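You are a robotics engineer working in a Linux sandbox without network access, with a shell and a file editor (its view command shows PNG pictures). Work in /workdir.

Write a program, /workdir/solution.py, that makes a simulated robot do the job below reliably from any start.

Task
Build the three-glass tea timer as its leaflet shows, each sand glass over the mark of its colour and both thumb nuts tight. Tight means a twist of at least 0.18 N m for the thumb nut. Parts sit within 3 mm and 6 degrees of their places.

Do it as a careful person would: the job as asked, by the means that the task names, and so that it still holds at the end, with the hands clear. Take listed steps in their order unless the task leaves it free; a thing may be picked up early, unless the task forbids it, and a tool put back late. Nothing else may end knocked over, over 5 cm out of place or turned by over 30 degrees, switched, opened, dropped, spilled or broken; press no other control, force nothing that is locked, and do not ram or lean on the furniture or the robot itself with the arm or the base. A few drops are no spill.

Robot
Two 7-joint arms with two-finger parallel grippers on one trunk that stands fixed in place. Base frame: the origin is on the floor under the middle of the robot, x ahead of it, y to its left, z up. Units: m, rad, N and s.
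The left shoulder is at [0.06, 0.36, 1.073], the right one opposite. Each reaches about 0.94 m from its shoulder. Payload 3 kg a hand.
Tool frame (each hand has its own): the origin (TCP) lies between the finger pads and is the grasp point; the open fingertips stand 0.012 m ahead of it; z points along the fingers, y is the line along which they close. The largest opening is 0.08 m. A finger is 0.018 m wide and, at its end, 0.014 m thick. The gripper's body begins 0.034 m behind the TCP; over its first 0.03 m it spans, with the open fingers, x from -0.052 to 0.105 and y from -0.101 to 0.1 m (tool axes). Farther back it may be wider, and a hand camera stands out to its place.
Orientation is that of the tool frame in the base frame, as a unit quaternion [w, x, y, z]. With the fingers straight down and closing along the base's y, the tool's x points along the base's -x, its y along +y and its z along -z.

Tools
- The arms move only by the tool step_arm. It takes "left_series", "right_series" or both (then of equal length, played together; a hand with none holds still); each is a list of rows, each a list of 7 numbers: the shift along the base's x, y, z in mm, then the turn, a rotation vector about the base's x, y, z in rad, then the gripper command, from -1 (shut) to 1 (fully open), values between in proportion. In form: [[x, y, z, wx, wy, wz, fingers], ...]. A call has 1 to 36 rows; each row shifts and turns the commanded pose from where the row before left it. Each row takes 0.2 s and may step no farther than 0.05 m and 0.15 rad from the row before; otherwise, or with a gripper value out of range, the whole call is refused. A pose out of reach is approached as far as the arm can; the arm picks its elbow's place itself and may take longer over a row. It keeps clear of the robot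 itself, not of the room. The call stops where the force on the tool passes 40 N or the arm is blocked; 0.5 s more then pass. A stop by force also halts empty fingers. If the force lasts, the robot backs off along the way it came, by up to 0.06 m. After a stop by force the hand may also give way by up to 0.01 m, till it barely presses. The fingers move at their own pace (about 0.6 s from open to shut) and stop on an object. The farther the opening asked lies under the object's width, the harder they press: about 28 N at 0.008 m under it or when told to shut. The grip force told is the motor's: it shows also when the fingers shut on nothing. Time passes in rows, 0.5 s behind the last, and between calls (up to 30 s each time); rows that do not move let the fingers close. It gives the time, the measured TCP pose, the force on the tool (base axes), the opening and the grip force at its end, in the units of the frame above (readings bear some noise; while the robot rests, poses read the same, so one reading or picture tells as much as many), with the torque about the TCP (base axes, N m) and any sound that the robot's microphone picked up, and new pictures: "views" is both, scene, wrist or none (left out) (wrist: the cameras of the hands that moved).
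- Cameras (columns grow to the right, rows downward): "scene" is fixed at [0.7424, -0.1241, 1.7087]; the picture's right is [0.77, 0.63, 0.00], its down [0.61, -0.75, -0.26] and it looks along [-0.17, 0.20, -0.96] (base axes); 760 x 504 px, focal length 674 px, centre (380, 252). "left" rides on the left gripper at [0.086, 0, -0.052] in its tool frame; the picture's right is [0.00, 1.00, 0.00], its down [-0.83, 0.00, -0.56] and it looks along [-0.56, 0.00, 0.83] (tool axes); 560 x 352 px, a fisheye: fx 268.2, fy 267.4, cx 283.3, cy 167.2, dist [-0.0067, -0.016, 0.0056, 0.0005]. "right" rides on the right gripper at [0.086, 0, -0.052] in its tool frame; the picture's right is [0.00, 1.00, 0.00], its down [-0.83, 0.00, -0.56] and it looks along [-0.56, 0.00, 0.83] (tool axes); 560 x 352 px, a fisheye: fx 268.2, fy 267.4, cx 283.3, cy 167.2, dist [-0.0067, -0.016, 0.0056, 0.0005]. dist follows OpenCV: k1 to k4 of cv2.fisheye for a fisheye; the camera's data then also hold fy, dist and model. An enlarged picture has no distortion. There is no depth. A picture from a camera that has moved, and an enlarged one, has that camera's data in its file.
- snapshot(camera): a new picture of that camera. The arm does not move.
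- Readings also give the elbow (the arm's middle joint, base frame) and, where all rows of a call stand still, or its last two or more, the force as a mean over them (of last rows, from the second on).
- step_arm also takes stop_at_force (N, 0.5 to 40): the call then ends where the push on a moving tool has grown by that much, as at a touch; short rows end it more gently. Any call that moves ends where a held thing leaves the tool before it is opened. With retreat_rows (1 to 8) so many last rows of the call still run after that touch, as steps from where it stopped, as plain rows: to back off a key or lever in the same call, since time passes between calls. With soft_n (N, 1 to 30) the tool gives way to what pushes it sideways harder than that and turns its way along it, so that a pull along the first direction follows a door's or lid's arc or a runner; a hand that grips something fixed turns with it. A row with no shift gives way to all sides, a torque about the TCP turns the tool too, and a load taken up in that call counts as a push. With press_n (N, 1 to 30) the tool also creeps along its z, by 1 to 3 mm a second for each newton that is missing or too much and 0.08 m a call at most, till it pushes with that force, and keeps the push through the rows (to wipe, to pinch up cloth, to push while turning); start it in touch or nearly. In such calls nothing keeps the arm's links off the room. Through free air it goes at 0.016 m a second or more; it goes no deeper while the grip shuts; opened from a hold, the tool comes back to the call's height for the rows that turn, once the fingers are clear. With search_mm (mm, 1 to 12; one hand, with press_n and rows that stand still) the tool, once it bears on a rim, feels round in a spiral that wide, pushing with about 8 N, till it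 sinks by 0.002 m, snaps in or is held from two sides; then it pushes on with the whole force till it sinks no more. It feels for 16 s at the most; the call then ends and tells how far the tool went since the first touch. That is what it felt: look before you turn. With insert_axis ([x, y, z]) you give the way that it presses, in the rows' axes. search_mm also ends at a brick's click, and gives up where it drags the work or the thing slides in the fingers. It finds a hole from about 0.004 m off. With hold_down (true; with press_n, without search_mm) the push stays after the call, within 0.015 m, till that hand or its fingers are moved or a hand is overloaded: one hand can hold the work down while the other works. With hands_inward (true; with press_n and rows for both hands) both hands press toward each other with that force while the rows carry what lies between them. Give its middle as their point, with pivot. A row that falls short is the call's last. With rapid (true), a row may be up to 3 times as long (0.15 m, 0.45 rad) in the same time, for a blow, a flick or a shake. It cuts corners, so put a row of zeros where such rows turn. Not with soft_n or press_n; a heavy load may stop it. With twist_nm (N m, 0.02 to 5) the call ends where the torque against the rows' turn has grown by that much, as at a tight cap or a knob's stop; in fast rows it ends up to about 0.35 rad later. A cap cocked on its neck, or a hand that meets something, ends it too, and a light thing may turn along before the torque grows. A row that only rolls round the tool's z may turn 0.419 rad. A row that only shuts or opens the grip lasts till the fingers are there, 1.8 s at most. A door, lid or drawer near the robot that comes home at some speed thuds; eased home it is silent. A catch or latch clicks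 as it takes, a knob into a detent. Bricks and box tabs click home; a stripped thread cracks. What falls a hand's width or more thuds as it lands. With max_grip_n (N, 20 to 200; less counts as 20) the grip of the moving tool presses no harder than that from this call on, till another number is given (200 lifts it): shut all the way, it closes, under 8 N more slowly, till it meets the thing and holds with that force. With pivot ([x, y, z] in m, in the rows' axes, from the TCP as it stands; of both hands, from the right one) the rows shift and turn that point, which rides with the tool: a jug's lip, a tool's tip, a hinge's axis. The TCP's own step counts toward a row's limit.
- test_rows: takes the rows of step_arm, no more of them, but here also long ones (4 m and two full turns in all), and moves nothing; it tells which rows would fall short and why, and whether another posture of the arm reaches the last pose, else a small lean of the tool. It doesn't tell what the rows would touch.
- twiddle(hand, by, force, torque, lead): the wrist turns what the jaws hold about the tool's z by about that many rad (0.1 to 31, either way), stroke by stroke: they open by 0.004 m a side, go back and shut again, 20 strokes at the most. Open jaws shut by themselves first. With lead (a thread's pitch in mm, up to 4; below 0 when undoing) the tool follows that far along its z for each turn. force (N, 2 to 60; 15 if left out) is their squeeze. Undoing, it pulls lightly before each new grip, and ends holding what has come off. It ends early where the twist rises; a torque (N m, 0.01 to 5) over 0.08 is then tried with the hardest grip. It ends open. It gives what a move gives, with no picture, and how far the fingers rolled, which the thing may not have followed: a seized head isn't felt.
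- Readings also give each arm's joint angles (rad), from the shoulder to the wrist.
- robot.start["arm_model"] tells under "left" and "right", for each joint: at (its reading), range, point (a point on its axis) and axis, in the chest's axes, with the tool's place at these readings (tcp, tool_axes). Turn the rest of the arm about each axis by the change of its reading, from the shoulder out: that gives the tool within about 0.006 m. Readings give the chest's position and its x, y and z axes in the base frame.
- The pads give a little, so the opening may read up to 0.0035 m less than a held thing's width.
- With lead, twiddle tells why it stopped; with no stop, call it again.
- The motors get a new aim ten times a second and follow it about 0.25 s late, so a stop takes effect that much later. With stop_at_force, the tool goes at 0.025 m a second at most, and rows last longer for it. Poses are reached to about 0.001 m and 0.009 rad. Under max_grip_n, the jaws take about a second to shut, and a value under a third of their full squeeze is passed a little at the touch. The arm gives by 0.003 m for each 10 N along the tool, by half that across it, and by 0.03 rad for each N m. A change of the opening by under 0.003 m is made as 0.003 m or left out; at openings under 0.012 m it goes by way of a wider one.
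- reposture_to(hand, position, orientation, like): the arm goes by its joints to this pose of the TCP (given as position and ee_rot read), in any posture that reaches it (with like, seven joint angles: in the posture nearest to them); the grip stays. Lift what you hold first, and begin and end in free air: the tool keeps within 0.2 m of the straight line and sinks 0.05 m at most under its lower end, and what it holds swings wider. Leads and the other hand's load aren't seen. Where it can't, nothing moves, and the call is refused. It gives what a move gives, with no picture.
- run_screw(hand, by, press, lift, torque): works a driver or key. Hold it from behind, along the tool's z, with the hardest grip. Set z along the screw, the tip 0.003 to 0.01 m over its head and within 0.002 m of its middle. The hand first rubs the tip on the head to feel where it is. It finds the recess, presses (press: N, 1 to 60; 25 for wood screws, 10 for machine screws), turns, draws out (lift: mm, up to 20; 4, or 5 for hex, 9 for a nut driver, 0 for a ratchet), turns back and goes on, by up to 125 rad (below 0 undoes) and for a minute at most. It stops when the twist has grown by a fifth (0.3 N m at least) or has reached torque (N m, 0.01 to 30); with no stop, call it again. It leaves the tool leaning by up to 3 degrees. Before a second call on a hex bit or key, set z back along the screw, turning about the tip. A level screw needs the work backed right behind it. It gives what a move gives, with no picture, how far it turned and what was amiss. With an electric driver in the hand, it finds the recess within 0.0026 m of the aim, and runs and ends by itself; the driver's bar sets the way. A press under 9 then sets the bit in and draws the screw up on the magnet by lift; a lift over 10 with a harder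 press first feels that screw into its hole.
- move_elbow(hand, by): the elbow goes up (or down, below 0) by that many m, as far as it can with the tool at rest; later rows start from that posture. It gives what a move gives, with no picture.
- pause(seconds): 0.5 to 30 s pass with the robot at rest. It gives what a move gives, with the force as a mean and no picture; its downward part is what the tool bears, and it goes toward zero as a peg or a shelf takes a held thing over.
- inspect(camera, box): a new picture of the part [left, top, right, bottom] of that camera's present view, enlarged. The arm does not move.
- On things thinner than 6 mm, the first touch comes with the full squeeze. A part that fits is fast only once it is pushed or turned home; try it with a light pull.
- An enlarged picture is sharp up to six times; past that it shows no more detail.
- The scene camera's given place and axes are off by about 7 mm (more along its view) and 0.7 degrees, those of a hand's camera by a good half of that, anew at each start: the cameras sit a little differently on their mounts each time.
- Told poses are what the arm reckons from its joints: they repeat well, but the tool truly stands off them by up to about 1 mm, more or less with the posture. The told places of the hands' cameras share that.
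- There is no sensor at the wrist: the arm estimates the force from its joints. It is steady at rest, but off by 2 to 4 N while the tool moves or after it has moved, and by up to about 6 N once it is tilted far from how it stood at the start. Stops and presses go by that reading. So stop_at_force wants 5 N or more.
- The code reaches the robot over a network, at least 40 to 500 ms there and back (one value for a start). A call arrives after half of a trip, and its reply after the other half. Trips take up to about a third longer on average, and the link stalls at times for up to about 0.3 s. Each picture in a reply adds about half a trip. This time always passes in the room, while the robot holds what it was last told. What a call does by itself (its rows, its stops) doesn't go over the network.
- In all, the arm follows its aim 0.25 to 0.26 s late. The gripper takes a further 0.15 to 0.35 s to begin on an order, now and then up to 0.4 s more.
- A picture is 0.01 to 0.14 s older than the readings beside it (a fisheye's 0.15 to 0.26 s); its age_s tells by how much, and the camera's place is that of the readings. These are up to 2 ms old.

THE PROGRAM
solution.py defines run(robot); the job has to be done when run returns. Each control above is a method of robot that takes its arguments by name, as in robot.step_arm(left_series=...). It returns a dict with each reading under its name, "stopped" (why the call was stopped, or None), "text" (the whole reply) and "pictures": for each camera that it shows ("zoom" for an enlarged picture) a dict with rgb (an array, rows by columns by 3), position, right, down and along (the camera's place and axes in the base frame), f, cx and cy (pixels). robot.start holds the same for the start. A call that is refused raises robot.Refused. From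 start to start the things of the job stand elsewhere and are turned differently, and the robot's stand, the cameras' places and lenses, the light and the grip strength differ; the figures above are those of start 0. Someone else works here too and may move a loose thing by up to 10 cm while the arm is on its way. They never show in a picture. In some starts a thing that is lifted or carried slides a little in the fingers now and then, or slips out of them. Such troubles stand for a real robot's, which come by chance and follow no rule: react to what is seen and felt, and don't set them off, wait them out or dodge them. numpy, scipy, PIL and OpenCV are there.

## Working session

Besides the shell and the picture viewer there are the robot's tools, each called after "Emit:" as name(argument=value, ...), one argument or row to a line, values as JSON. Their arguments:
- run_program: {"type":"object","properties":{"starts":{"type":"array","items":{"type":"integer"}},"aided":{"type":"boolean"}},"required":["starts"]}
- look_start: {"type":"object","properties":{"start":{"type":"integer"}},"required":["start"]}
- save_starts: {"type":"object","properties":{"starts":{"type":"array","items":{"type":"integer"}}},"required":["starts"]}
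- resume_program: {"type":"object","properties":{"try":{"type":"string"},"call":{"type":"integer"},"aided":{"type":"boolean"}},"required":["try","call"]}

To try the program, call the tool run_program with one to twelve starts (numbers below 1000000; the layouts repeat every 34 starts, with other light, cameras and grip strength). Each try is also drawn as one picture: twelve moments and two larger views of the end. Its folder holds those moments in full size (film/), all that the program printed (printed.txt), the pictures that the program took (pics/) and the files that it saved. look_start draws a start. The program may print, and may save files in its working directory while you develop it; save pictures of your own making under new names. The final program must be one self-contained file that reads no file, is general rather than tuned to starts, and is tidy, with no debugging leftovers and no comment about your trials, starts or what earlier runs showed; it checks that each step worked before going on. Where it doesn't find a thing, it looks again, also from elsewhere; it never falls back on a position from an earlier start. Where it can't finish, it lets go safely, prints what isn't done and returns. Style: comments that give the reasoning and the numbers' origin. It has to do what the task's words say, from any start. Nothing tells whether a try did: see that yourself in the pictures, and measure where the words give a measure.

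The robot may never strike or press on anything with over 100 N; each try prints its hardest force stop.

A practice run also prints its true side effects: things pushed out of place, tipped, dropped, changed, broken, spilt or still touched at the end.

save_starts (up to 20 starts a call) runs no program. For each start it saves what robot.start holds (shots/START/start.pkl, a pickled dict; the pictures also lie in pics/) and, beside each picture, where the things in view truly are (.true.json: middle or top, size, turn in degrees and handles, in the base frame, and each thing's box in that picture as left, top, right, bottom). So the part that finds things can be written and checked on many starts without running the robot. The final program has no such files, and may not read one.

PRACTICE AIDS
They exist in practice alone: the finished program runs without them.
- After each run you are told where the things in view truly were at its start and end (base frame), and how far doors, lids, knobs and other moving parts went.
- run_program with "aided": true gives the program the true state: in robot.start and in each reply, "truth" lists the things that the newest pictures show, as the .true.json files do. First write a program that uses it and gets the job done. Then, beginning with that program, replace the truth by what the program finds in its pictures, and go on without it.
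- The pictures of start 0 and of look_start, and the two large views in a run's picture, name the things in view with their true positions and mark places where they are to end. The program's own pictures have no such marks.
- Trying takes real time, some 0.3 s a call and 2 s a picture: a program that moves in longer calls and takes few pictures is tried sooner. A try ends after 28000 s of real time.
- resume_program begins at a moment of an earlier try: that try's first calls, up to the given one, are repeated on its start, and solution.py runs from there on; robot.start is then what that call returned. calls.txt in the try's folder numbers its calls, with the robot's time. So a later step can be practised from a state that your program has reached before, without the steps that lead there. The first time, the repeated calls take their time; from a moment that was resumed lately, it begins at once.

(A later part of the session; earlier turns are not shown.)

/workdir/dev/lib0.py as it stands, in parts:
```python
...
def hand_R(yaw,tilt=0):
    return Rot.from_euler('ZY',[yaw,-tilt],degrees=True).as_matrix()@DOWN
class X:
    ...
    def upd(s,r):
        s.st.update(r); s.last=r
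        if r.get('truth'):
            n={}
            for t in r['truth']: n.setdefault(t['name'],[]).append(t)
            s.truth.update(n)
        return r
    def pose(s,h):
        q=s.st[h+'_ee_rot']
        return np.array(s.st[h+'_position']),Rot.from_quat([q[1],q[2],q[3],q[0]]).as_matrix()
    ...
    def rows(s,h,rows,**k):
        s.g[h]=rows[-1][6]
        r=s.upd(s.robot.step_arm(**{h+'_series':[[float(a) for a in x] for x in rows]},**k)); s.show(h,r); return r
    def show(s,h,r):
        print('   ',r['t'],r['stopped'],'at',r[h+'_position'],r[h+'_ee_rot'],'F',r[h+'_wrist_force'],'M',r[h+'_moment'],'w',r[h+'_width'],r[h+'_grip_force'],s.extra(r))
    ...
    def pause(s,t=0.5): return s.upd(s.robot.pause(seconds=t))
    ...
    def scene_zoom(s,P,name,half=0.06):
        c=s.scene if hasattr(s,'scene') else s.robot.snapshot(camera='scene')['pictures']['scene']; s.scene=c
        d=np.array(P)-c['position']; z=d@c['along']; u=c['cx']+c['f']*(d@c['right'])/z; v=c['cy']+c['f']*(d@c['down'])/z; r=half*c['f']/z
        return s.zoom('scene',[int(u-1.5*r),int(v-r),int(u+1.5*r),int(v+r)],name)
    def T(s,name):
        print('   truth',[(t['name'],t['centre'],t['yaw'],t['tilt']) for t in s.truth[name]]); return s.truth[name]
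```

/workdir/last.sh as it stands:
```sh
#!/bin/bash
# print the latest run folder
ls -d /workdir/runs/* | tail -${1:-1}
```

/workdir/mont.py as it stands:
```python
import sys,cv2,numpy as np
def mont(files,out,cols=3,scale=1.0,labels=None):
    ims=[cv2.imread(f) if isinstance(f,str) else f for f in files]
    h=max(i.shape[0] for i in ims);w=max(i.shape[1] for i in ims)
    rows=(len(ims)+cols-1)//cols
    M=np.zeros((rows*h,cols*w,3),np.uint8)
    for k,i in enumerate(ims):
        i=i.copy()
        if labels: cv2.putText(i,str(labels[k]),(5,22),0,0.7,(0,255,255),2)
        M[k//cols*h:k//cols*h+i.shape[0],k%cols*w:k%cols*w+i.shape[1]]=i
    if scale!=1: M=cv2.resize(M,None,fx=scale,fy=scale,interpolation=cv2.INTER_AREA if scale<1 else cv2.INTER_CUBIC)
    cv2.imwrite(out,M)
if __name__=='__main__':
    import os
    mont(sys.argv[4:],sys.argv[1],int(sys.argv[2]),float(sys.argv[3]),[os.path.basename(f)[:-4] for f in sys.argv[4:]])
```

```bash
cd $(/workdir/last.sh); grep -v '^fine' printed.txt | sed 's/the force on the tool changed.*got//; s/\[\"stop.*//' | cut -c1-170 | head -42; python3 ../../mont.py ../../tmp/a.png 6 0.5 [a-z]_*.png
```

```text
   truth [('timer base', [0.564, 0.066, 0.793], -110.0, 0)]
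    84.4 stopped in row 10 (right hand): "]
    85.8 None at [0.5425, 0.0062, 0.8293] [0.086, -0.172, 0.981, 0.014] F [-0.5, 0.3, 0.1] M [0.09, -0.14, 0.07] w 0.0354 0.0 []
    93.8 None at [0.8067, 0.1073, 0.8238] [0.276, -0.249, 0.925, 0.074] F [0.4, -0.9, 0.3] M [0.37, -0.1, -0.05] w 0.0147 43.2 []
go 95.4 None at [0.8072 0.1066 0.8645] err [ 0.2 -0.4  0.5] [-6.  1.  0.] F [0.6, 0.2, -0.9] w 0.0147 42.6 []
   truth [('timer base', [0.564, 0.066, 0.793], -110.0, 0)]
    108.3 stopped in row 10 (right hand): "]
    109.5 None at [0.5857, 0.1256, 0.8302] [0.276, -0.248, 0.926, 0.074] F [-0.1, 0.9, -0.4] M [0.07, -0.11, -0.07] w 0.0347 0.1 []
   truth [('yellow sand glass', [0.313, -0.016, 0.787], -11.0, 0)]
    117.9 None at [0.3129, -0.0161, 0.8256] [-0.003, 0.0, 1.0, 0.001] F [-0.4, 0.6, -0.1] M [0.04, -0.07, -0.01] w 0.023 42.8 []
go 119.5 None at [ 0.3127 -0.0163  0.8665] err [-0.3 -0.3  0.5] [-2. -2.  0.] F [-0.2, 1.0, -2.0] w 0.023 43.0 []
   truth [('timer base', [0.564, 0.066, 0.793], -110.0, 0)]
    130.4 stopped in row 9 (right hand): "]
    131.3 None at [0.5635, 0.0662, 0.8333] [-0.001, -0.574, 0.819, 0.003] F [0.1, 1.3, 0.9] M [0.08, -0.11, -0.2] w 0.0399 0.1 []
   truth [('green sand glass', [0.442, -0.041, 0.787], -11.0, 0)]
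    140.9 None at [0.4421, -0.0414, 0.8267] [-0.001, 0.0, 1.0, 0.001] F [-0.9, 0.8, -1.0] M [-0.05, -0.21, -0.05] w 0.0229 42.9 []
go 142.3 None at [ 0.442  -0.0411  0.8653] err [ 0.  -0.1 -0.7] [2. 2. 0.] F [0.3, 1.0, -3.0] w 0.0227 43.2 []
   truth [('timer base', [0.564, 0.066, 0.793], -110.0, 0)]
    152.6 stopped in row 5 (right hand): "]
    153.8 None at [0.5751, 0.096, 0.8385] [0.001, -0.571, 0.821, 0.002] F [0.0, 1.1, 0.2] M [-0.01, 0.02, 0.15] w 0.0397 0.1 []
   truth [('red sand glass', [0.377, -0.029, 0.787], -11.0, 0)]
    163.3 None at [0.3765, -0.0287, 0.8266] [0.001, -0.002, 1.0, 0.004] F [-0.5, 0.7, -0.2] M [0.15, -0.1, 0.0] w 0.0229 42.7 []
go 164.7 None at [ 0.3766 -0.0296  0.865 ] err [-0.4 -0.6 -1. ] [-2.  2. -6.] F [-0.5, 1.1, -2.2] w 0.0229 42.8 []
   truth [('timer base', [0.564, 0.066, 0.793], -110.0, 0)]
    174.0 stopped in row 8 (right hand): "]
    174.9 None at [0.5527, 0.0359, 0.8327] [-0.001, -0.573, 0.82, 0.0] F [-1.5, 0.6, 1.0] M [0.0, -0.06, 0.02] w 0.0399 0.0 []
   truth [('timer pillar', [0.542, 0.006, 0.793], 14.0, 0), ('timer pillar', [0.586, 0.126, 0.793], 11.0, 0)]
   truth [('yellow sand glass', [0.564, 0.067, 0.793], 60.0, 0)]
   truth [('green sand glass', [0.576, 0.097, 0.793], 61.0, 0)]
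   truth [('red sand glass', [0.553, 0.036, 0.793], 59.0, 0)]
   truth [('timer top bar', [0.368, 0.139, 0.751], -7.0, 0)]
    185.4 None at [0.3681, 0.1392, 0.7531] [0.0, 0.059, 0.998, 0.0] F [-0.7, 1.1, 0.0] M [0.06, -0.13, -0.05] w 0.0392 42.9 []
go 186.8 None at [0.3675 0.1386 0.7928] err [-0.5 -0.4 -0.2] [0. 0. 4.] F [0.4, 1.5, -2.5] w 0.0392 42.9 []
   truth [('timer base', [0.564, 0.066, 0.793], -110.0, 0)]
    198.3 stopped in row 9 (right hand): "]
    199.6 None at [0.5638, 0.0661, 0.8452] [-0.002, -0.576, 0.818, 0.001] F [-1.3, 0.9, 0.1] M [0.02, -0.08, -0.05] w 0.0602 0.1 []
   truth [('timer base', [0.564, 0.066, 0.793], -110.0, 0)]
   truth [('timer top bar', [0.564, 0.066, 0.843], 70.0, 0)]
    210.6 None at [0.65, 0.0134, 0.7442] [-0.002, 0.985, -0.17, 0.0] F [-1.6, 2.2, -0.7] M [-0.2, -0.31, -0.04] w 0.0261 43.4 []
go 211.9 None at [0.6498 0.0126 0.7834] err [-0.2 -0.4 -0.6] [-4. -1. -3.] F [-0.8, 2.1, -2.7] w 0.0261 42.8 []
   truth [('timer base', [0.564, 0.066, 0.793], -110.0, 0)]
   truth [('thumb nut', [0.542, 0.006, 0.868], 112.0, 0), ('thumb nut', [0.624, 0.19, 0.738], -71.0, 0)]
```

View /workdir/tmp/a.png

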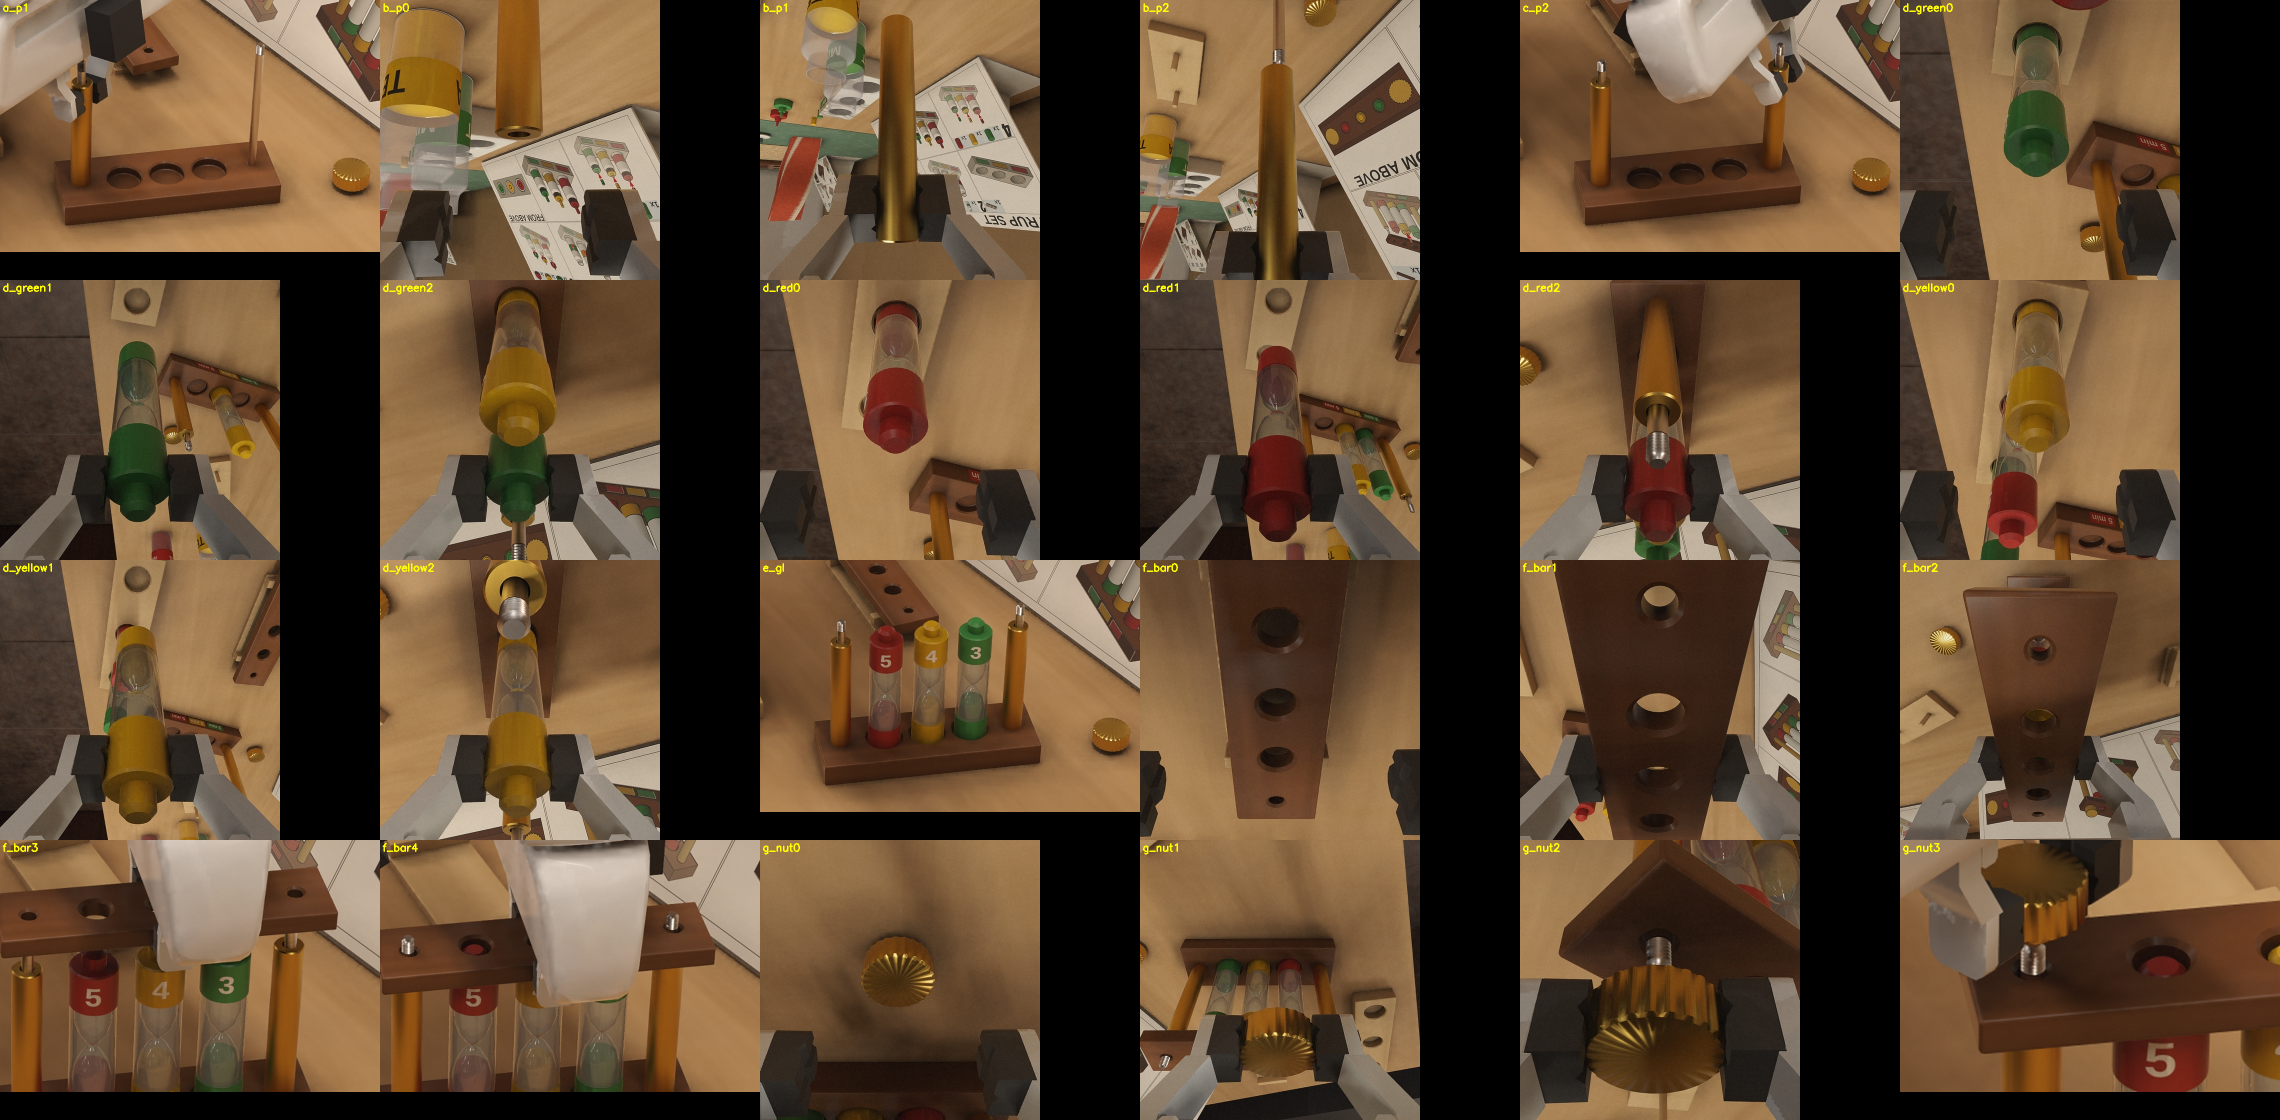

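```bash
cd /workdir; cat > dev/e4.py <<'E'
def run(robot):
    t0=time.time()
    x=X(robot); h='right'; x.g[h]=-1
    q=np.array([0.542,0.006,0.856])
    x.rows(h,[[0,0,-1.2,0,0,0,-1]]*10,stop_at_force=5)
    x.scene_zoom(q,'a',0.03); x.T('thumb nut'); x.T('timer base')
    for i in range(4):
        r=x.upd(robot.twiddle(hand=h,by=12,force=15,torque=0.05,lead=1.0)); x.show(h,r); print(r['right_joint angles'],time.time()-t0)
        x.scene_zoom(q,'b%d'%i,0.03); x.T('thumb nut'); x.T('timer base')
    print(r['text'])
E
cat dev/lib0.py dev/e4.py > solution.py; tail -1 $(./last.sh)/calls.txt
```

```text
222 222.6 s inspect
```

Emit:
resume_program(
  try="009_start8",
  call=222,
  aided=true,
)

```text
start 8: the program ran to its end; ended at 234 s after 11 calls; force stops 1, the hardest at 40 N; side effects: timer top is still touched; picture: runs/010_start8/film.png
truly, at the start (base frame, m): timer base middle [0.563, 0.066, 0.793], turned -110.0 degrees; green sand glass middle [0.442, -0.041, 0.787], turned -11.0 degrees; yellow sand glass middle [0.313, -0.016, 0.787], turned -11.0 degrees; red sand glass middle [0.377, -0.029, 0.787], turned -11.0 degrees; timer pillar middle [0.738, 0.094, 0.787], turned 11.0 degrees; timer pillar middle [0.807, 0.107, 0.787], turned 11.0 degrees; timer top bar middle [0.368, 0.139, 0.751], turned -7.0 degrees; thumb nut middle [0.65, 0.013, 0.738], turned -108.0 degrees; thumb nut middle [0.624, 0.19, 0.738], turned -71.0 degrees; leaflet middle [0.549, 0.341, 0.863], turned 5.0 degrees; sand glass rack middle [0.377, -0.029, 0.738], turned -11.0 degrees; ribbed rest middle [0.368, 0.139, 0.738], turned -7.0 degrees; peg board middle [0.773, 0.1, 0.747], turned 11.0 degrees
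truly, at the end (base frame, m): timer base middle [0.564, 0.066, 0.793], turned -110.0 degrees; green sand glass middle [0.575, 0.096, 0.793], turned 59.0 degrees; yellow sand glass middle [0.565, 0.066, 0.793], turned 59.0 degrees; red sand glass middle [0.553, 0.037, 0.793], turned 60.0 degrees; timer pillar middle [0.542, 0.006, 0.793], turned 14.0 degrees; timer pillar middle [0.586, 0.126, 0.793], turned 11.0 degrees; timer top bar middle [0.565, 0.066, 0.867], turned 69.0 degrees; thumb nut middle [0.65, 0.013, 0.738], turned -101.0 degrees; thumb nut middle [0.624, 0.19, 0.738], turned -71.0 degrees; ribbed rest middle [0.565, 0.066, 0.854], turned 69.0 degrees; sand glass rack middle [0.377, -0.029, 0.738], turned -11.0 degrees; peg board middle [0.773, 0.1, 0.747], turned 11.0 degrees; leaflet middle [0.549, 0.341, 0.863], turned 5.0 degrees; small tea syrup bottle middle [0.92, 0.102, 0.79], turned 0.0 degrees
th [('timer base', [0.564, 0.066, 0.793], -110.0, 0)]
    229.1 the jaws are shut, and hold nothing at [0.543, 0.0061, 0.8826] [0.002, -0.173, 0.985, -0.001] F [-1.0, 0.3, 1.1] M [0.01, -0.17, -0.1] w 0.0 33.5 ['stops so far: 1, the hardest at 40 N', 'fingers rolled: 0.0', 'strokes: 0', 'stopped: the jaws are shut, and hold nothing']
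[0.761, 0.426, -0.115, 2.009, 0.07, 0.707, 0.257] 14.095927000045776
   truth [('thumb nut', [0.65, 0.013, 0.738], -101.0, 0), ('thumb nut', [0.624, 0.19, 0.738], -71.0, 0)]
   truth [('timer base', [0.564, 0.066, 0.793], -110.0, 0)]
    231.2 the jaws are shut, and hold nothing at [0.5429, 0.006, 0.8838] [0.002, -0.173, 0.985, -0.001] F [-1.1, 0.9, 0.8] M [-0.03, -0.16, -0.18] w 0.0 32.9 ['stops so far: 1, the hardest at 40 N', 'fingers rolled: 0.0', 'strokes: 0', 'stopped: the jaws are shut, and hold nothing']
[0.761, 0.424, -0.115, 2.009, 0.068, 0.71, 0.257] 18.803709983825684
   truth [('thumb nut', [0.65, 0.013, 0.738], -101.0, 0), ('thumb nut', [0.624, 0.19, 0.738], -71.0, 0)]
   truth [('timer base', [0.564, 0.066, 0.793], -110.0, 0)]
    233.4 the jaws are shut, and hold nothing at [0.5429, 0.006, 0.8841] [0.002, -0.173, 0.985, -0.001] F [-1.4, 1.0, 0.1] M [-0.05, -0.15, -0.2] w 0.0 33.3 ['stops so far: 1, the hardest at 40 N', 'fingers rolled: 0.0', 'strokes: 0', 'stopped: the jaws are shut, and hold nothing']
[0.761, 0.422, -0.117, 2.009, 0.068, 0.712, 0.257] 23.857799291610718
   truth [('thumb nut', [0.65, 0.013, 0.738], -101.0, 0), ('thumb nut', [0.624, 0.19, 0.738], -71.0, 0)]
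   truth [('timer base', [0.564, 0.066, 0.793], -110.0, 0)]
t: 233.4
left_position: [0.3499, 0.4506, 1.15]
left_ee_rot: [0.0, 0.0, 1.0, 0.0]
left_wrist_force: [-0.5, 1.3, -1.3]
left_mean force: [-0.54, 1.28, -1.22]
left_moment: [-0.1, 0.08, 0.03]
left_width: 0.08
left_grip_force: 0.1
left_joint angles: [-0.086, -0.841, -0.164, 2.585, -0.124, 1.393, -0.173]
left_elbow: [-0.1219, 0.3579, 1.344]
right_position: [0.5429, 0.006, 0.8841]
right_ee_rot: [0.002, -0.173, 0.985, -0.001]
right_wrist_force: [-1.4, 1.0, 0.1]
right_mean force: [-1.22, 0.92, 0.52]
right_moment: [-0.05, -0.15, -0.2]
right_width: 0.0
right_grip_force: 33.3
right_joint angles: [0.761, 0.422, -0.117, 2.009, 0.068, 0.712, 0.257]
right_elbow: [0.2151, -0.226, 1.3271]
chest position: [-0.0, 0.0001, 1.073]
chest axes: [[1.0, 0.0, 0.0], [0.0, 1.0, 0.0], [0.0, 0.0, 1.0]]
stops so far: 1, the hardest at 40 N
fingers rolled: 0.0
strokes: 0
stopped: the jaws are shut, and hold nothing
```

```bash
cd $(/workdir/last.sh); head -8 printed.txt | cut -c1-600; python3 ../../mont.py ../../tmp/a.png 3 0.5 [a-b]*.png
```

```text
    224.6 stopped in row 9 (right hand): the force on the tool changed by as much as was asked; the commanded pose now lies on the row's line, as far along as the tool got at [0.5431, 0.0061, 0.8821] [0.002, -0.173, 0.985, -0.001] F [-0.9, -0.1, 1.3] M [0.02, -0.16, -0.03] w 0.0 33.3 ['stops so far: 1, the hardest at 40 N', "stopped in row 9 (right hand): the force on the tool changed by as much as was asked; the commanded pose now lies on the row's line, as far along as the tool got"]
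   truth [('thumb nut', [0.65, 0.013, 0.738], -101.0, 0), ('thumb nut', [0.624, 0.19, 0.738], -71.0, 0)]
   truth [('timer base', [0.564, 0.066, 0.793], -110.0, 0)]
    226.9 the jaws are shut, and hold nothing at [0.5431, 0.006, 0.8821] [0.002, -0.173, 0.985, -0.001] F [-0.8, 0.0, 0.9] M [0.02, -0.18, -0.04] w 0.0 33.3 ['stops so far: 1, the hardest at 40 N', 'fingers rolled: 0.0', 'strokes: 0', 'stopped: the jaws are shut, and hold nothing']
[0.761, 0.428, -0.115, 2.009, 0.07, 0.707, 0.257] 8.513621091842651
   truth [('thumb nut', [0.65, 0.013, 0.738], -101.0, 0), ('thumb nut', [0.624, 0.19, 0.738], -71.0, 0)]
   truth [('timer base', [0.564, 0.066, 0.793], -110.0, 0)]
    229.1 the jaws are shut, and hold nothing at [0.543, 0.0061, 0.8826] [0.002, -0.173, 0.985, -0.001] F [-1.0, 0.3, 1.1] M [0.01, -0.17, -0.1] w 0.0 33.5 ['stops so far: 1, the hardest at 40 N', 'fingers rolled: 0.0', 'strokes: 0', 'stopped: the jaws are shut, and hold nothing']
```

View /workdir/tmp/a.png

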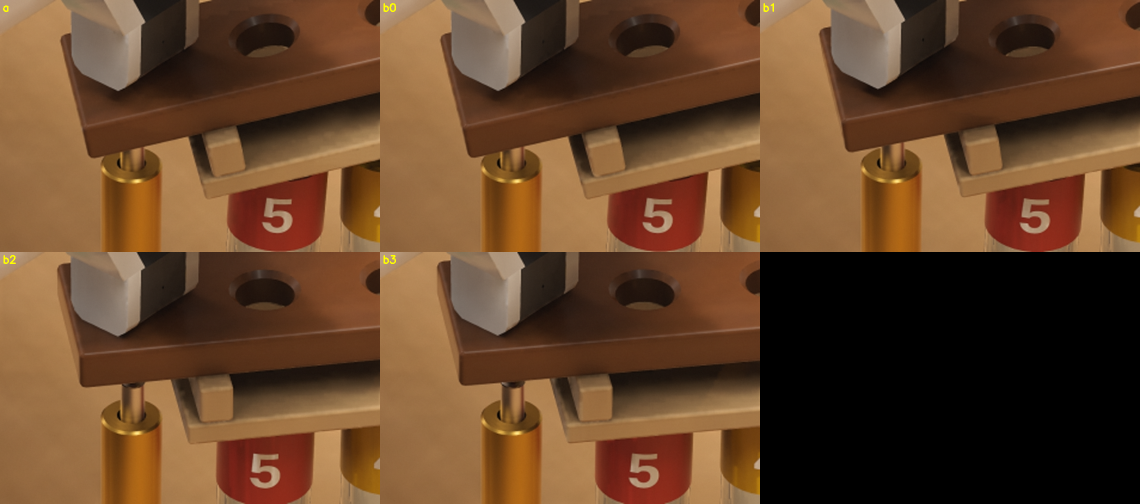

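```bash
cd /workdir; cat > dev/e5.py <<'E'
def run(robot):
    x=X(robot); out=[]
    S={'left':np.array([0.06,0.36]),'right':np.array([0.06,-0.36])}
    cur={h:[x.pose(h)[0],0.,0.] for h in S}
    def plan(h,p,yaw,tilt,n,g):
        p0,y0,t0=cur[h]; rows=[]; Rp=hand_R(y0,t0)
        for i in range(1,n+1):
            R=hand_R(y0+(yaw-y0)*i/n,t0+(tilt-t0)*i/n)
            rows.append([float(a) for a in list((np.array(p)-p0)/n*1000)+list(Rot.from_matrix(R@Rp.T).as_rotvec())+[g]]); Rp=R
        cur[h]=[np.array(p,float),yaw,tilt]; return rows
    def mv(T,g=1,**k):
        n=max(int(max(1,np.ceil(np.linalg.norm(np.array(t[0])-cur[h][0])/0.045),np.ceil(np.radians(np.hypot(t[1]-cur[h][1],t[2]-cur[h][2]))/0.14))) for h,t in T.items())
        r=x.upd(robot.step_arm(**{h+'_series':plan(h,*t,n,g) for h,t in T.items()},**k))
        if r['stopped']: print(r['stopped'])
        return r
    def keep(tag,h,p): out.append(dict(tag=tag,hand=h,pic=p,st={k:v for k,v in x.st.items() if k.startswith(h)}))
    mv({h:(np.array([*cur[h][0][:2],1.1]),0,0) for h in S})
    for xx,t,yl,yr in [(0.40,-15,0.28,-0.16),(0.56,-10,0.2,-0.2),(0.70,0,0.24,-0.12)]:
        r=mv({'left':([xx,yl,1.1],0,t),'right':([xx,yr,1.1],0,t)},views='wrist')
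        for h in S: keep('survey',h,r['pictures'][h])
    B=x.truth['timer base'][0]; c=np.array(B['centre'][:2])
    park={'left':([0.35,0.48,1.15],0,0),'right':([0.35,-0.48,1.15],0,0)}
    for h,o in [('left','right'),('right','left')]:
        d=c-S[h]; P=S[h]+d*min(1,0.72/np.linalg.norm(d)); az=np.degrees(np.arctan2(d[1],d[0]))
        mv({o:park[o]})
        mv({h:([*P,1.08],az,0)})
        sg=1 if h=='right' else -1
        for z,dy in [(1.02,0),(0.93,0),(0.93,-85),(0.93,85),(0.93,170)]:
            mv({h:([*P,z],az+sg*dy,0)},g=-1); x.pause()
            r=x.upd(robot.inspect(camera=h,box=[143,10,423,290])); keep('calib',h,r['pictures']['zoom'])
        r=x.upd(robot.inspect(camera=h,box=[233,235,333,335])); keep('fingers',h,r['pictures']['zoom'])
        mv({h:([*P,1.08],az,0)})
    pickle.dump(dict(views=out,truth=x.truth),open('data.pkl','wb'))
    sc=robot.start['pictures']['scene']
    if sc['along'][2]>-0.55:
        x.scene=sc; d=np.array([0.6,-0.05])-sc['position'][:2]; az=np.degrees(np.arctan2(d[1],d[0]))
        for k,yw in enumerate([az-90,az,az-180]):
            if -60<yw<220:
                mv({'right':([0.6,-0.05,0.9],yw,0)}); x.pause(); p=x.scene_zoom([0.6,-0.05,1.0],'hand%d'%k,0.14)
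                pickle.dump((p,x.pose('right')),open('hand%d.pkl'%k,'wb'))
E
cat dev/lib0.py dev/e5.py > solution.py
```

```text
(no output)
```

Emit:
run_program(
  starts=[1,16,26,14],
  aided=true,
)

```text
start 1: the program ran to its end; ended at 81 s after 51 calls; force stops 0; side effects: none; picture: runs/011_start1/film.png
truly, at the start (base frame, m): timer base middle [0.779, 0.166, 0.793], turned 178.0 degrees; green sand glass middle [0.498, -0.02, 0.787], turned -4.0 degrees; yellow sand glass middle [0.367, -0.012, 0.787], turned -4.0 degrees; red sand glass middle [0.432, -0.016, 0.787], turned -4.0 degrees; timer pillar middle [0.734, 0.037, 0.787], turned -4.0 degrees; timer pillar middle [0.804, 0.032, 0.787], turned -4.0 degrees; timer top bar middle [0.44, 0.169, 0.751], turned 20.0 degrees; thumb nut middle [0.58, -0.016, 0.738], turned -99.0 degrees; thumb nut middle [0.513, 0.087, 0.738], turned 154.0 degrees; leaflet middle [0.62, 0.366, 0.863], turned -7.0 degrees; peg board middle [0.769, 0.035, 0.747], turned -4.0 degrees; ribbed rest middle [0.44, 0.169, 0.738], turned 20.0 degrees; sand glass rack middle [0.432, -0.016, 0.738], turned -4.0 degrees
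truly, at the end (base frame, m): timer base middle [0.779, 0.166, 0.793], turned 178.0 degrees; green sand glass middle [0.498, -0.02, 0.787], turned -4.0 degrees; yellow sand glass middle [0.367, -0.012, 0.787], turned -4.0 degrees; red sand glass middle [0.432, -0.016, 0.787], turned -4.0 degrees; timer pillar middle [0.734, 0.037, 0.787], turned -4.0 degrees; timer pillar middle [0.804, 0.032, 0.787], turned -4.0 degrees; timer top bar middle [0.44, 0.169, 0.751], turned 20.0 degrees; thumb nut middle [0.58, -0.016, 0.738], turned -99.0 degrees; thumb nut middle [0.513, 0.087, 0.738], turned 154.0 degrees; sand glass rack middle [0.432, -0.016, 0.738], turned -4.0 degrees; peg board middle [0.769, 0.035, 0.747], turned -4.0 degrees; ribbed rest middle [0.44, 0.169, 0.738], turned 20.0 degrees; small tea syrup bottle middle [0.97, 0.102, 0.79], turned 0.0 degrees; leaflet middle [0.62, 0.366, 0.863], turned -7.0 degrees

start 16: the program ran to its end; ended at 69 s after 42 calls; force stops 0; side effects: none; picture: runs/011_start16/film.png
truly, at the start (base frame, m): timer base middle [0.405, 0.186, 0.793], turned -178.0 degrees; green sand glass middle [0.504, 0.026, 0.787], turned 5.0 degrees; yellow sand glass middle [0.372, 0.014, 0.787], turned 5.0 degrees; red sand glass middle [0.438, 0.02, 0.787], turned 5.0 degrees; timer pillar middle [0.812, 0.043, 0.787], turned 32.0 degrees; timer pillar middle [0.872, 0.08, 0.787], turned 32.0 degrees; timer top bar middle [0.444, 0.101, 0.751], turned -8.0 degrees; thumb nut middle [0.663, 0.161, 0.738], turned -161.0 degrees; thumb nut middle [0.707, 0.088, 0.738], turned -120.0 degrees; leaflet middle [0.691, 0.396, 0.863], turned -20.0 degrees; ribbed rest middle [0.444, 0.101, 0.738], turned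 -8.0 degrees; sand glass rack middle [0.438, 0.02, 0.738], turned 5.0 degrees
truly, at the end (base frame, m): timer base middle [0.405, 0.186, 0.793], turned -178.0 degrees; green sand glass middle [0.504, 0.026, 0.787], turned 5.0 degrees; yellow sand glass middle [0.372, 0.014, 0.787], turned 5.0 degrees; red sand glass middle [0.438, 0.02, 0.787], turned 5.0 degrees; timer pillar middle [0.812, 0.043, 0.787], turned 32.0 degrees; timer pillar middle [0.872, 0.08, 0.787], turned 32.0 degrees; timer top bar middle [0.444, 0.101, 0.751], turned -8.0 degrees; thumb nut middle [0.663, 0.161, 0.738], turned -161.0 degrees; thumb nut middle [0.707, 0.088, 0.738], turned -120.0 degrees; ribbed rest middle [0.444, 0.101, 0.738], turned -8.0 degrees; sand glass rack middle [0.438, 0.02, 0.738], turned 5.0 degrees; leaflet middle [0.691, 0.396, 0.863], turned -20.0 degrees

start 26: the program ran to its end; ended at 75 s after 45 calls; force stops 0; side effects: none; picture: runs/011_start26/film.png
truly, at the start (base frame, m): timer base middle [0.696, 0.107, 0.793], turned 92.0 degrees; green sand glass middle [0.618, 0.275, 0.787], turned -95.0 degrees; yellow sand glass middle [0.629, 0.406, 0.787], turned -95.0 degrees; red sand glass middle [0.624, 0.34, 0.787], turned -95.0 degrees; timer pillar middle [0.67, -0.059, 0.787], turned -108.0 degrees; timer pillar middle [0.649, -0.125, 0.787], turned -108.0 degrees; timer top bar middle [0.703, 0.339, 0.751], turned -94.0 degrees; thumb nut middle [0.564, 0.104, 0.738], turned -73.0 degrees; thumb nut middle [0.62, -0.225, 0.738], turned -153.0 degrees; small tea syrup bottle middle [0.752, -0.22, 0.79], turned -90.0 degrees; peg board middle [0.66, -0.092, 0.747], turned -108.0 degrees; small hibiscus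 syrup bottle middle [0.662, -0.3, 0.79], turned -90.0 degrees; small mint syrup bottle middle [0.792, -0.3, 0.79], turned -90.0 degrees; sand glass rack middle [0.624, 0.34, 0.738], turned -95.0 degrees; leaflet middle [0.919, 0.1, 0.863], turned -74.0 degrees; ribbed rest middle [0.703, 0.339, 0.738], turned -94.0 degrees
truly, at the end (base frame, m): timer base middle [0.696, 0.107, 0.793], turned 92.0 degrees; green sand glass middle [0.618, 0.275, 0.787], turned -95.0 degrees; yellow sand glass middle [0.629, 0.406, 0.787], turned -95.0 degrees; red sand glass middle [0.624, 0.34, 0.787], turned -95.0 degrees; timer pillar middle [0.67, -0.059, 0.787], turned -108.0 degrees; timer pillar middle [0.649, -0.125, 0.787], turned -108.0 degrees; timer top bar middle [0.703, 0.339, 0.751], turned -94.0 degrees; thumb nut middle [0.564, 0.104, 0.738], turned -73.0 degrees; thumb nut middle [0.62, -0.225, 0.738], turned -153.0 degrees; peg board middle [0.66, -0.092, 0.747], turned -108.0 degrees; small tea syrup bottle middle [0.752, -0.22, 0.79], turned -90.0 degrees; small hibiscus syrup bottle middle [0.662, -0.3, 0.79], turned -90.0 degrees; small mint syrup bottle middle [0.792, -0.3, 0.79], turned -90.0 degrees; leaflet middle [0.919, 0.1, 0.863], turned -74.0 degrees; sand glass rack middle [0.624, 0.34, 0.738], turned -95.0 degrees; ribbed rest middle [0.703, 0.339, 0.738], turned -94.0 degrees

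start 14: the program ran to its end; ended at 68 s after 42 calls; force stops 1, the hardest at 40 N; side effects: none; picture: runs/011_start14/film.png
truly, at the start (base frame, m): timer base middle [0.734, 0.105, 0.793], turned -30.0 degrees; green sand glass middle [0.576, -0.076, 0.787], turned -4.0 degrees; yellow sand glass middle [0.445, -0.067, 0.787], turned -4.0 degrees; red sand glass middle [0.511, -0.071, 0.787], turned -4.0 degrees; timer pillar middle [0.748, -0.087, 0.787], turned 3.0 degrees; timer pillar middle [0.818, -0.083, 0.787], turned 3.0 degrees; timer top bar middle [0.5, 0.041, 0.751], turned 26.0 degrees; thumb nut middle [0.9, -0.118, 0.738], turned -160.0 degrees; thumb nut middle [0.744, -0.007, 0.738], turned 2.0 degrees; ribbed rest middle [0.5, 0.041, 0.738], turned 26.0 degrees; leaflet middle [0.707, 0.324, 0.863], turned -5.0 degrees; sand glass rack middle [0.511, -0.071, 0.738], turned -4.0 degrees; peg board middle [0.783, -0.085, 0.747], turned 3.0 degrees
truly, at the end (base frame, m): timer base middle [0.734, 0.105, 0.793], turned -30.0 degrees; green sand glass middle [0.576, -0.076, 0.787], turned -4.0 degrees; yellow sand glass middle [0.445, -0.067, 0.787], turned -4.0 degrees; red sand glass middle [0.511, -0.071, 0.787], turned -4.0 degrees; timer pillar middle [0.748, -0.087, 0.787], turned 3.0 degrees; timer pillar middle [0.818, -0.083, 0.787], turned 3.0 degrees; timer top bar middle [0.5, 0.041, 0.751], turned 26.0 degrees; thumb nut middle [0.9, -0.118, 0.738], turned -160.0 degrees; thumb nut middle [0.744, -0.007, 0.738], turned 2.0 degrees; ribbed rest middle [0.5, 0.041, 0.738], turned 26.0 degrees; leaflet middle [0.707, 0.324, 0.863], turned -5.0 degrees; sand glass rack middle [0.511, -0.071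, 0.738], turned -4.0 degrees; peg board middle [0.783, -0.085, 0.747], turned 3.0 degrees
stopped in row 13 (left hand): the force on the tool passed its limit at 40 N (the readings are from after the stop); the commanded pose is now the measured one
```

```bash
cd /workdir; ls -d --full-time runs/01*/data.pkl; ls runs/011*
```

```text
-rw-r--r-- 1 agent agent 14853637 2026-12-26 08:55:29.014262030 +0000 runs/011_start1/data.pkl
-rw-r--r-- 1 agent agent 14853656 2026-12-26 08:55:30.330262085 +0000 runs/011_start14/data.pkl
-rw-r--r-- 1 agent agent 14853261 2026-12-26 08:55:27.386261961 +0000 runs/011_start16/data.pkl
-rw-r--r-- 1 agent agent 14853637 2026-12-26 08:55:32.898262194 +0000 runs/011_start26/data.pkl
runs/011_start1:
calls.txt
data.pkl
film
film.png
hand0.pkl
hand0.png
hand1.pkl
hand1.png
hand2.pkl
hand2.png
pics
printed.txt
solution.py

runs/011_start14:
calls.txt
data.pkl
film
film.png
pics
printed.txt
solution.py

runs/011_start16:
calls.txt
data.pkl
film
film.png
pics
printed.txt
solution.py

runs/011_start26:
calls.txt
data.pkl
film
film.png
hand1.pkl
hand1.png
pics
printed.txt
solution.py
```

```bash
cd /workdir; python3 - <<'E'
import pickle,numpy as np,cv2
from mont import mont
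ims=[]
for k in range(3):
    p,(t,R)=pickle.load(open(f'runs/011_start1/hand{k}.pkl','rb'))
    im=p['rgb'][:,:,::-1].copy()
    def pr(X):
        d=t+R@np.array(X)-p['position']; z=d@p['along']; return (int(p['cx']+p['f']*(d@p['right'])/z),int(p['cy']+p['f']*(d@p['down'])/z))
    def box(a,b,c):
        import itertools
        P=list(itertools.product(*zip(a,b)))
        for i in P:
            for j in P:
                if sum(x!=y for x,y in zip(i,j))==1: cv2.line(im,pr(i),pr(j),c,1)
    box([-.032,-.102,-.1],[.032,.102,-.034],(0,255,0))
    box([-.052,-.02,-.075],[-.032,.02,-.034],(255,0,0))
    box([.03,-.02,-.13],[.105,.02,-.034],(0,0,255))
    cv2.circle(im,pr([0,0,0]),3,(0,255,255),-1)
    ims.append(im)
mont(ims,'tmp/a.png',3,0.9)
d=pickle.load(open('runs/011_start14/data.pkl','rb'))
for v in d['views']:
    if v['hand']=='left': print(v['tag'],v['st']['left_position'],v['st']['left_joint angles'],v['st']['left_elbow'])
E
cat runs/011_start14/calls.txt | head -24 | tr '\n' ';'
```

```text
survey [0.4004, 0.2804, 1.0997] [0.208, -0.473, -0.009, 2.433, 0.052, 1.438, 0.183] [-0.009, 0.3748, 1.3921]
survey [0.5601, 0.2004, 1.0996] [0.237, 0.012, 0.052, 1.948, 0.051, 1.353, 0.272] [0.143, 0.3349, 1.3881]
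survey [0.7003, 0.2405, 1.1003] [0.18, 0.305, 0.007, 1.583, -0.003, 1.257, 0.187] [0.2309, 0.3279, 1.349]
calib [0.7335, 0.1055, 1.0201] [0.286, 0.592, 0.101, 1.351, -0.063, 1.203, 0.03] [0.2919, 0.2829, 1.289]
calib [0.7335, 0.1054, 0.9303] [0.288, 0.677, 0.096, 1.447, -0.073, 1.023, 0.037] [0.3089, 0.278, 1.2681]
calib [0.7338, 0.1055, 0.9303] [0.48, 0.679, -0.155, 1.449, 0.117, 1.019, 1.421] [0.2979, 0.25, 1.2679]
calib [0.7334, 0.1053, 0.9297] [0.094, 0.707, 0.353, 1.443, -0.267, 1.038, -1.342] [0.3199, 0.3068, 1.2629]
calib [0.7337, 0.1057, 0.9304] [-0.084, 0.77, 0.599, 1.431, -0.463, 1.082, -2.728] [0.332, 0.3359, 1.2518]
fingers [0.7337, 0.1057, 0.9304] [-0.084, 0.77, 0.599, 1.431, -0.463, 1.082, -2.728] [0.332, 0.3359, 1.2518]
1 1.2 s step_arm;2 2.8 s step_arm;3 4.5 s step_arm;4 6.0 s step_arm;5 9.8 s step_arm;6 11.4 s step_arm;7 12.9 s step_arm;8 14.0 s pause;9 14.1 s inspect;10 15.2 s step_arm;11 16.3 s pause;12 16.4 s inspect;13 19.2 s step_arm;14 20.2 s pause;15 20.3 s inspect;16 25.4 s step_arm;17 26.5 s pause;18 26.6 s inspect;19 29.4 s step_arm;20 30.5 s pause;21 30.6 s inspect;22 30.7 s inspect;23 35.7 s step_arm;24 39.0 s step_arm;
```

View /workdir/tmp/a.png

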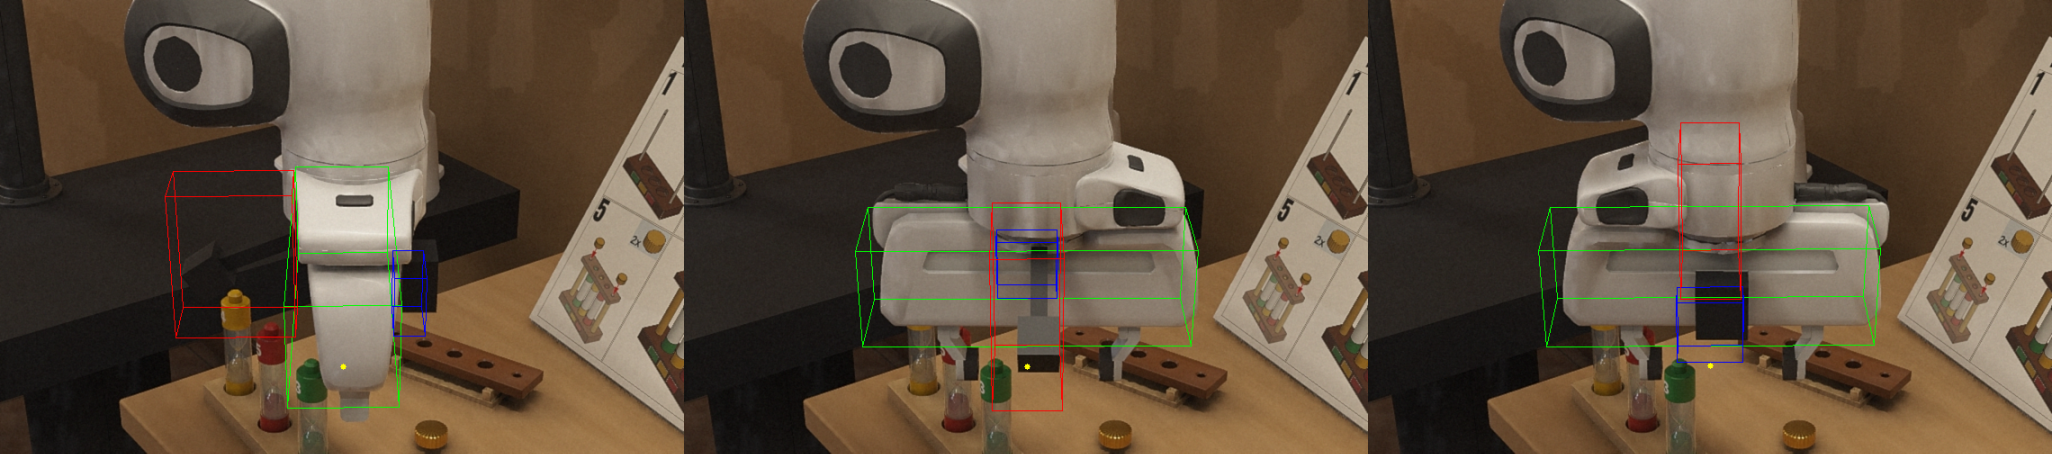

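View /workdir/runs/011_start14/film.png

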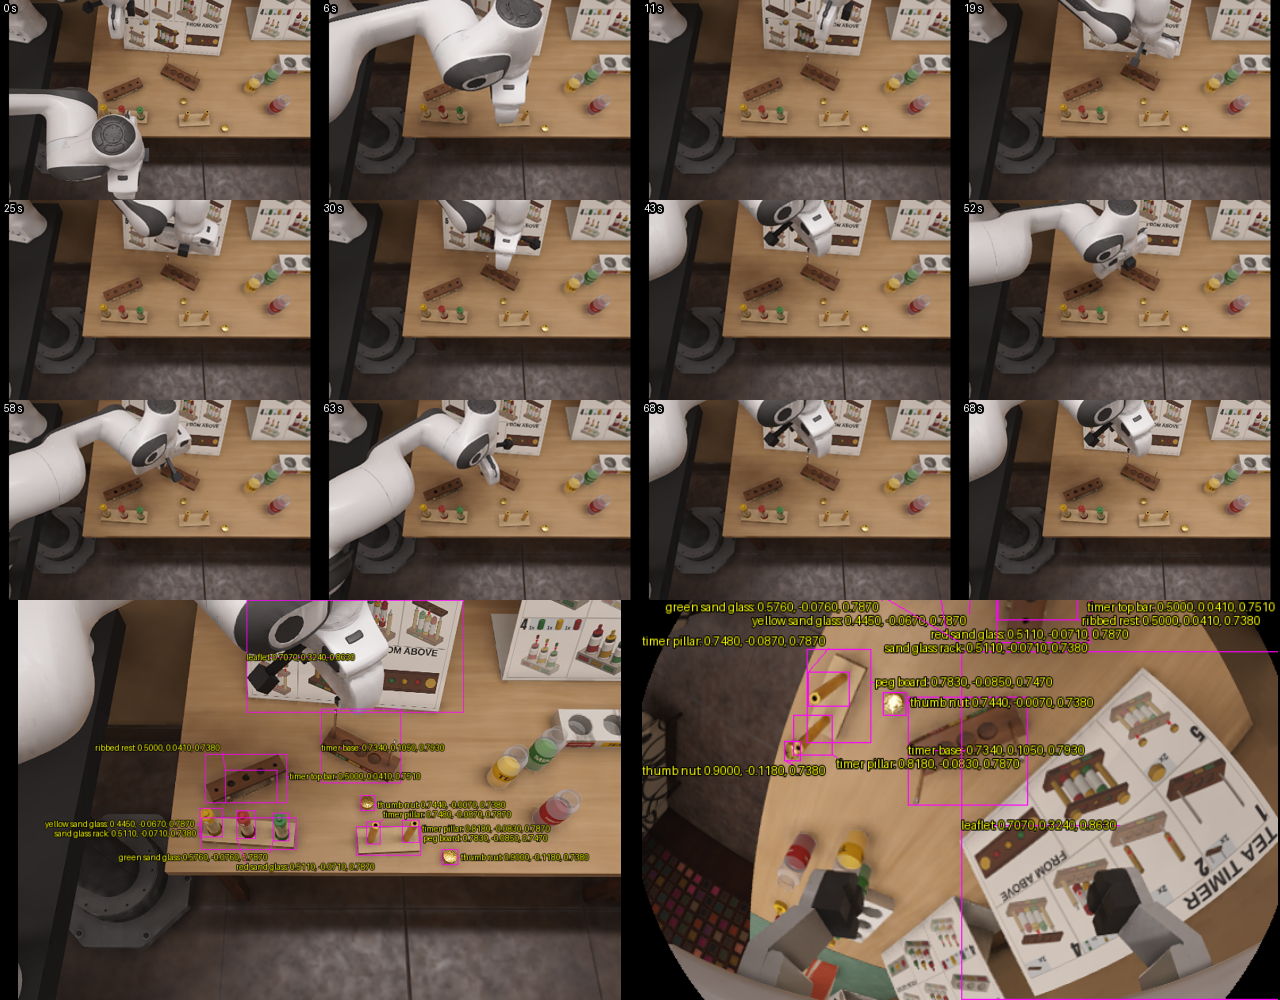

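```bash
cd /workdir; python3 - <<'E'
import pickle,numpy as np,cv2
from mont import mont
ims=[]
for s in [16,26]:
    d=pickle.load(open(f'runs/011_start{s}/data.pkl','rb'))
    ims+=[v['pic']['rgb'][:,:,::-1] for v in d['views'] if v['tag']=='survey']
mont(ims,'tmp/a.png',3,1)
d=pickle.load(open(f'runs/011_start14/data.pkl','rb'))
ims=[v['pic']['rgb'][:,:,::-1] for v in d['views'] if v['tag']!='survey']
print([(v['pic']['f'],v['pic']['cx'],v['pic']['cy']) for v in d['views']][6:12])
mont(ims,'tmp/b.png',6,0.55)
E
```

```text
[(415.1, 280.5, 322.2), (415.1, 280.5, 322.2), (415.1, 280.5, 322.2), (415.1, 280.5, 322.2), (415.1, 280.5, 322.2), (1161.7, 281.2, -301.3)]
```

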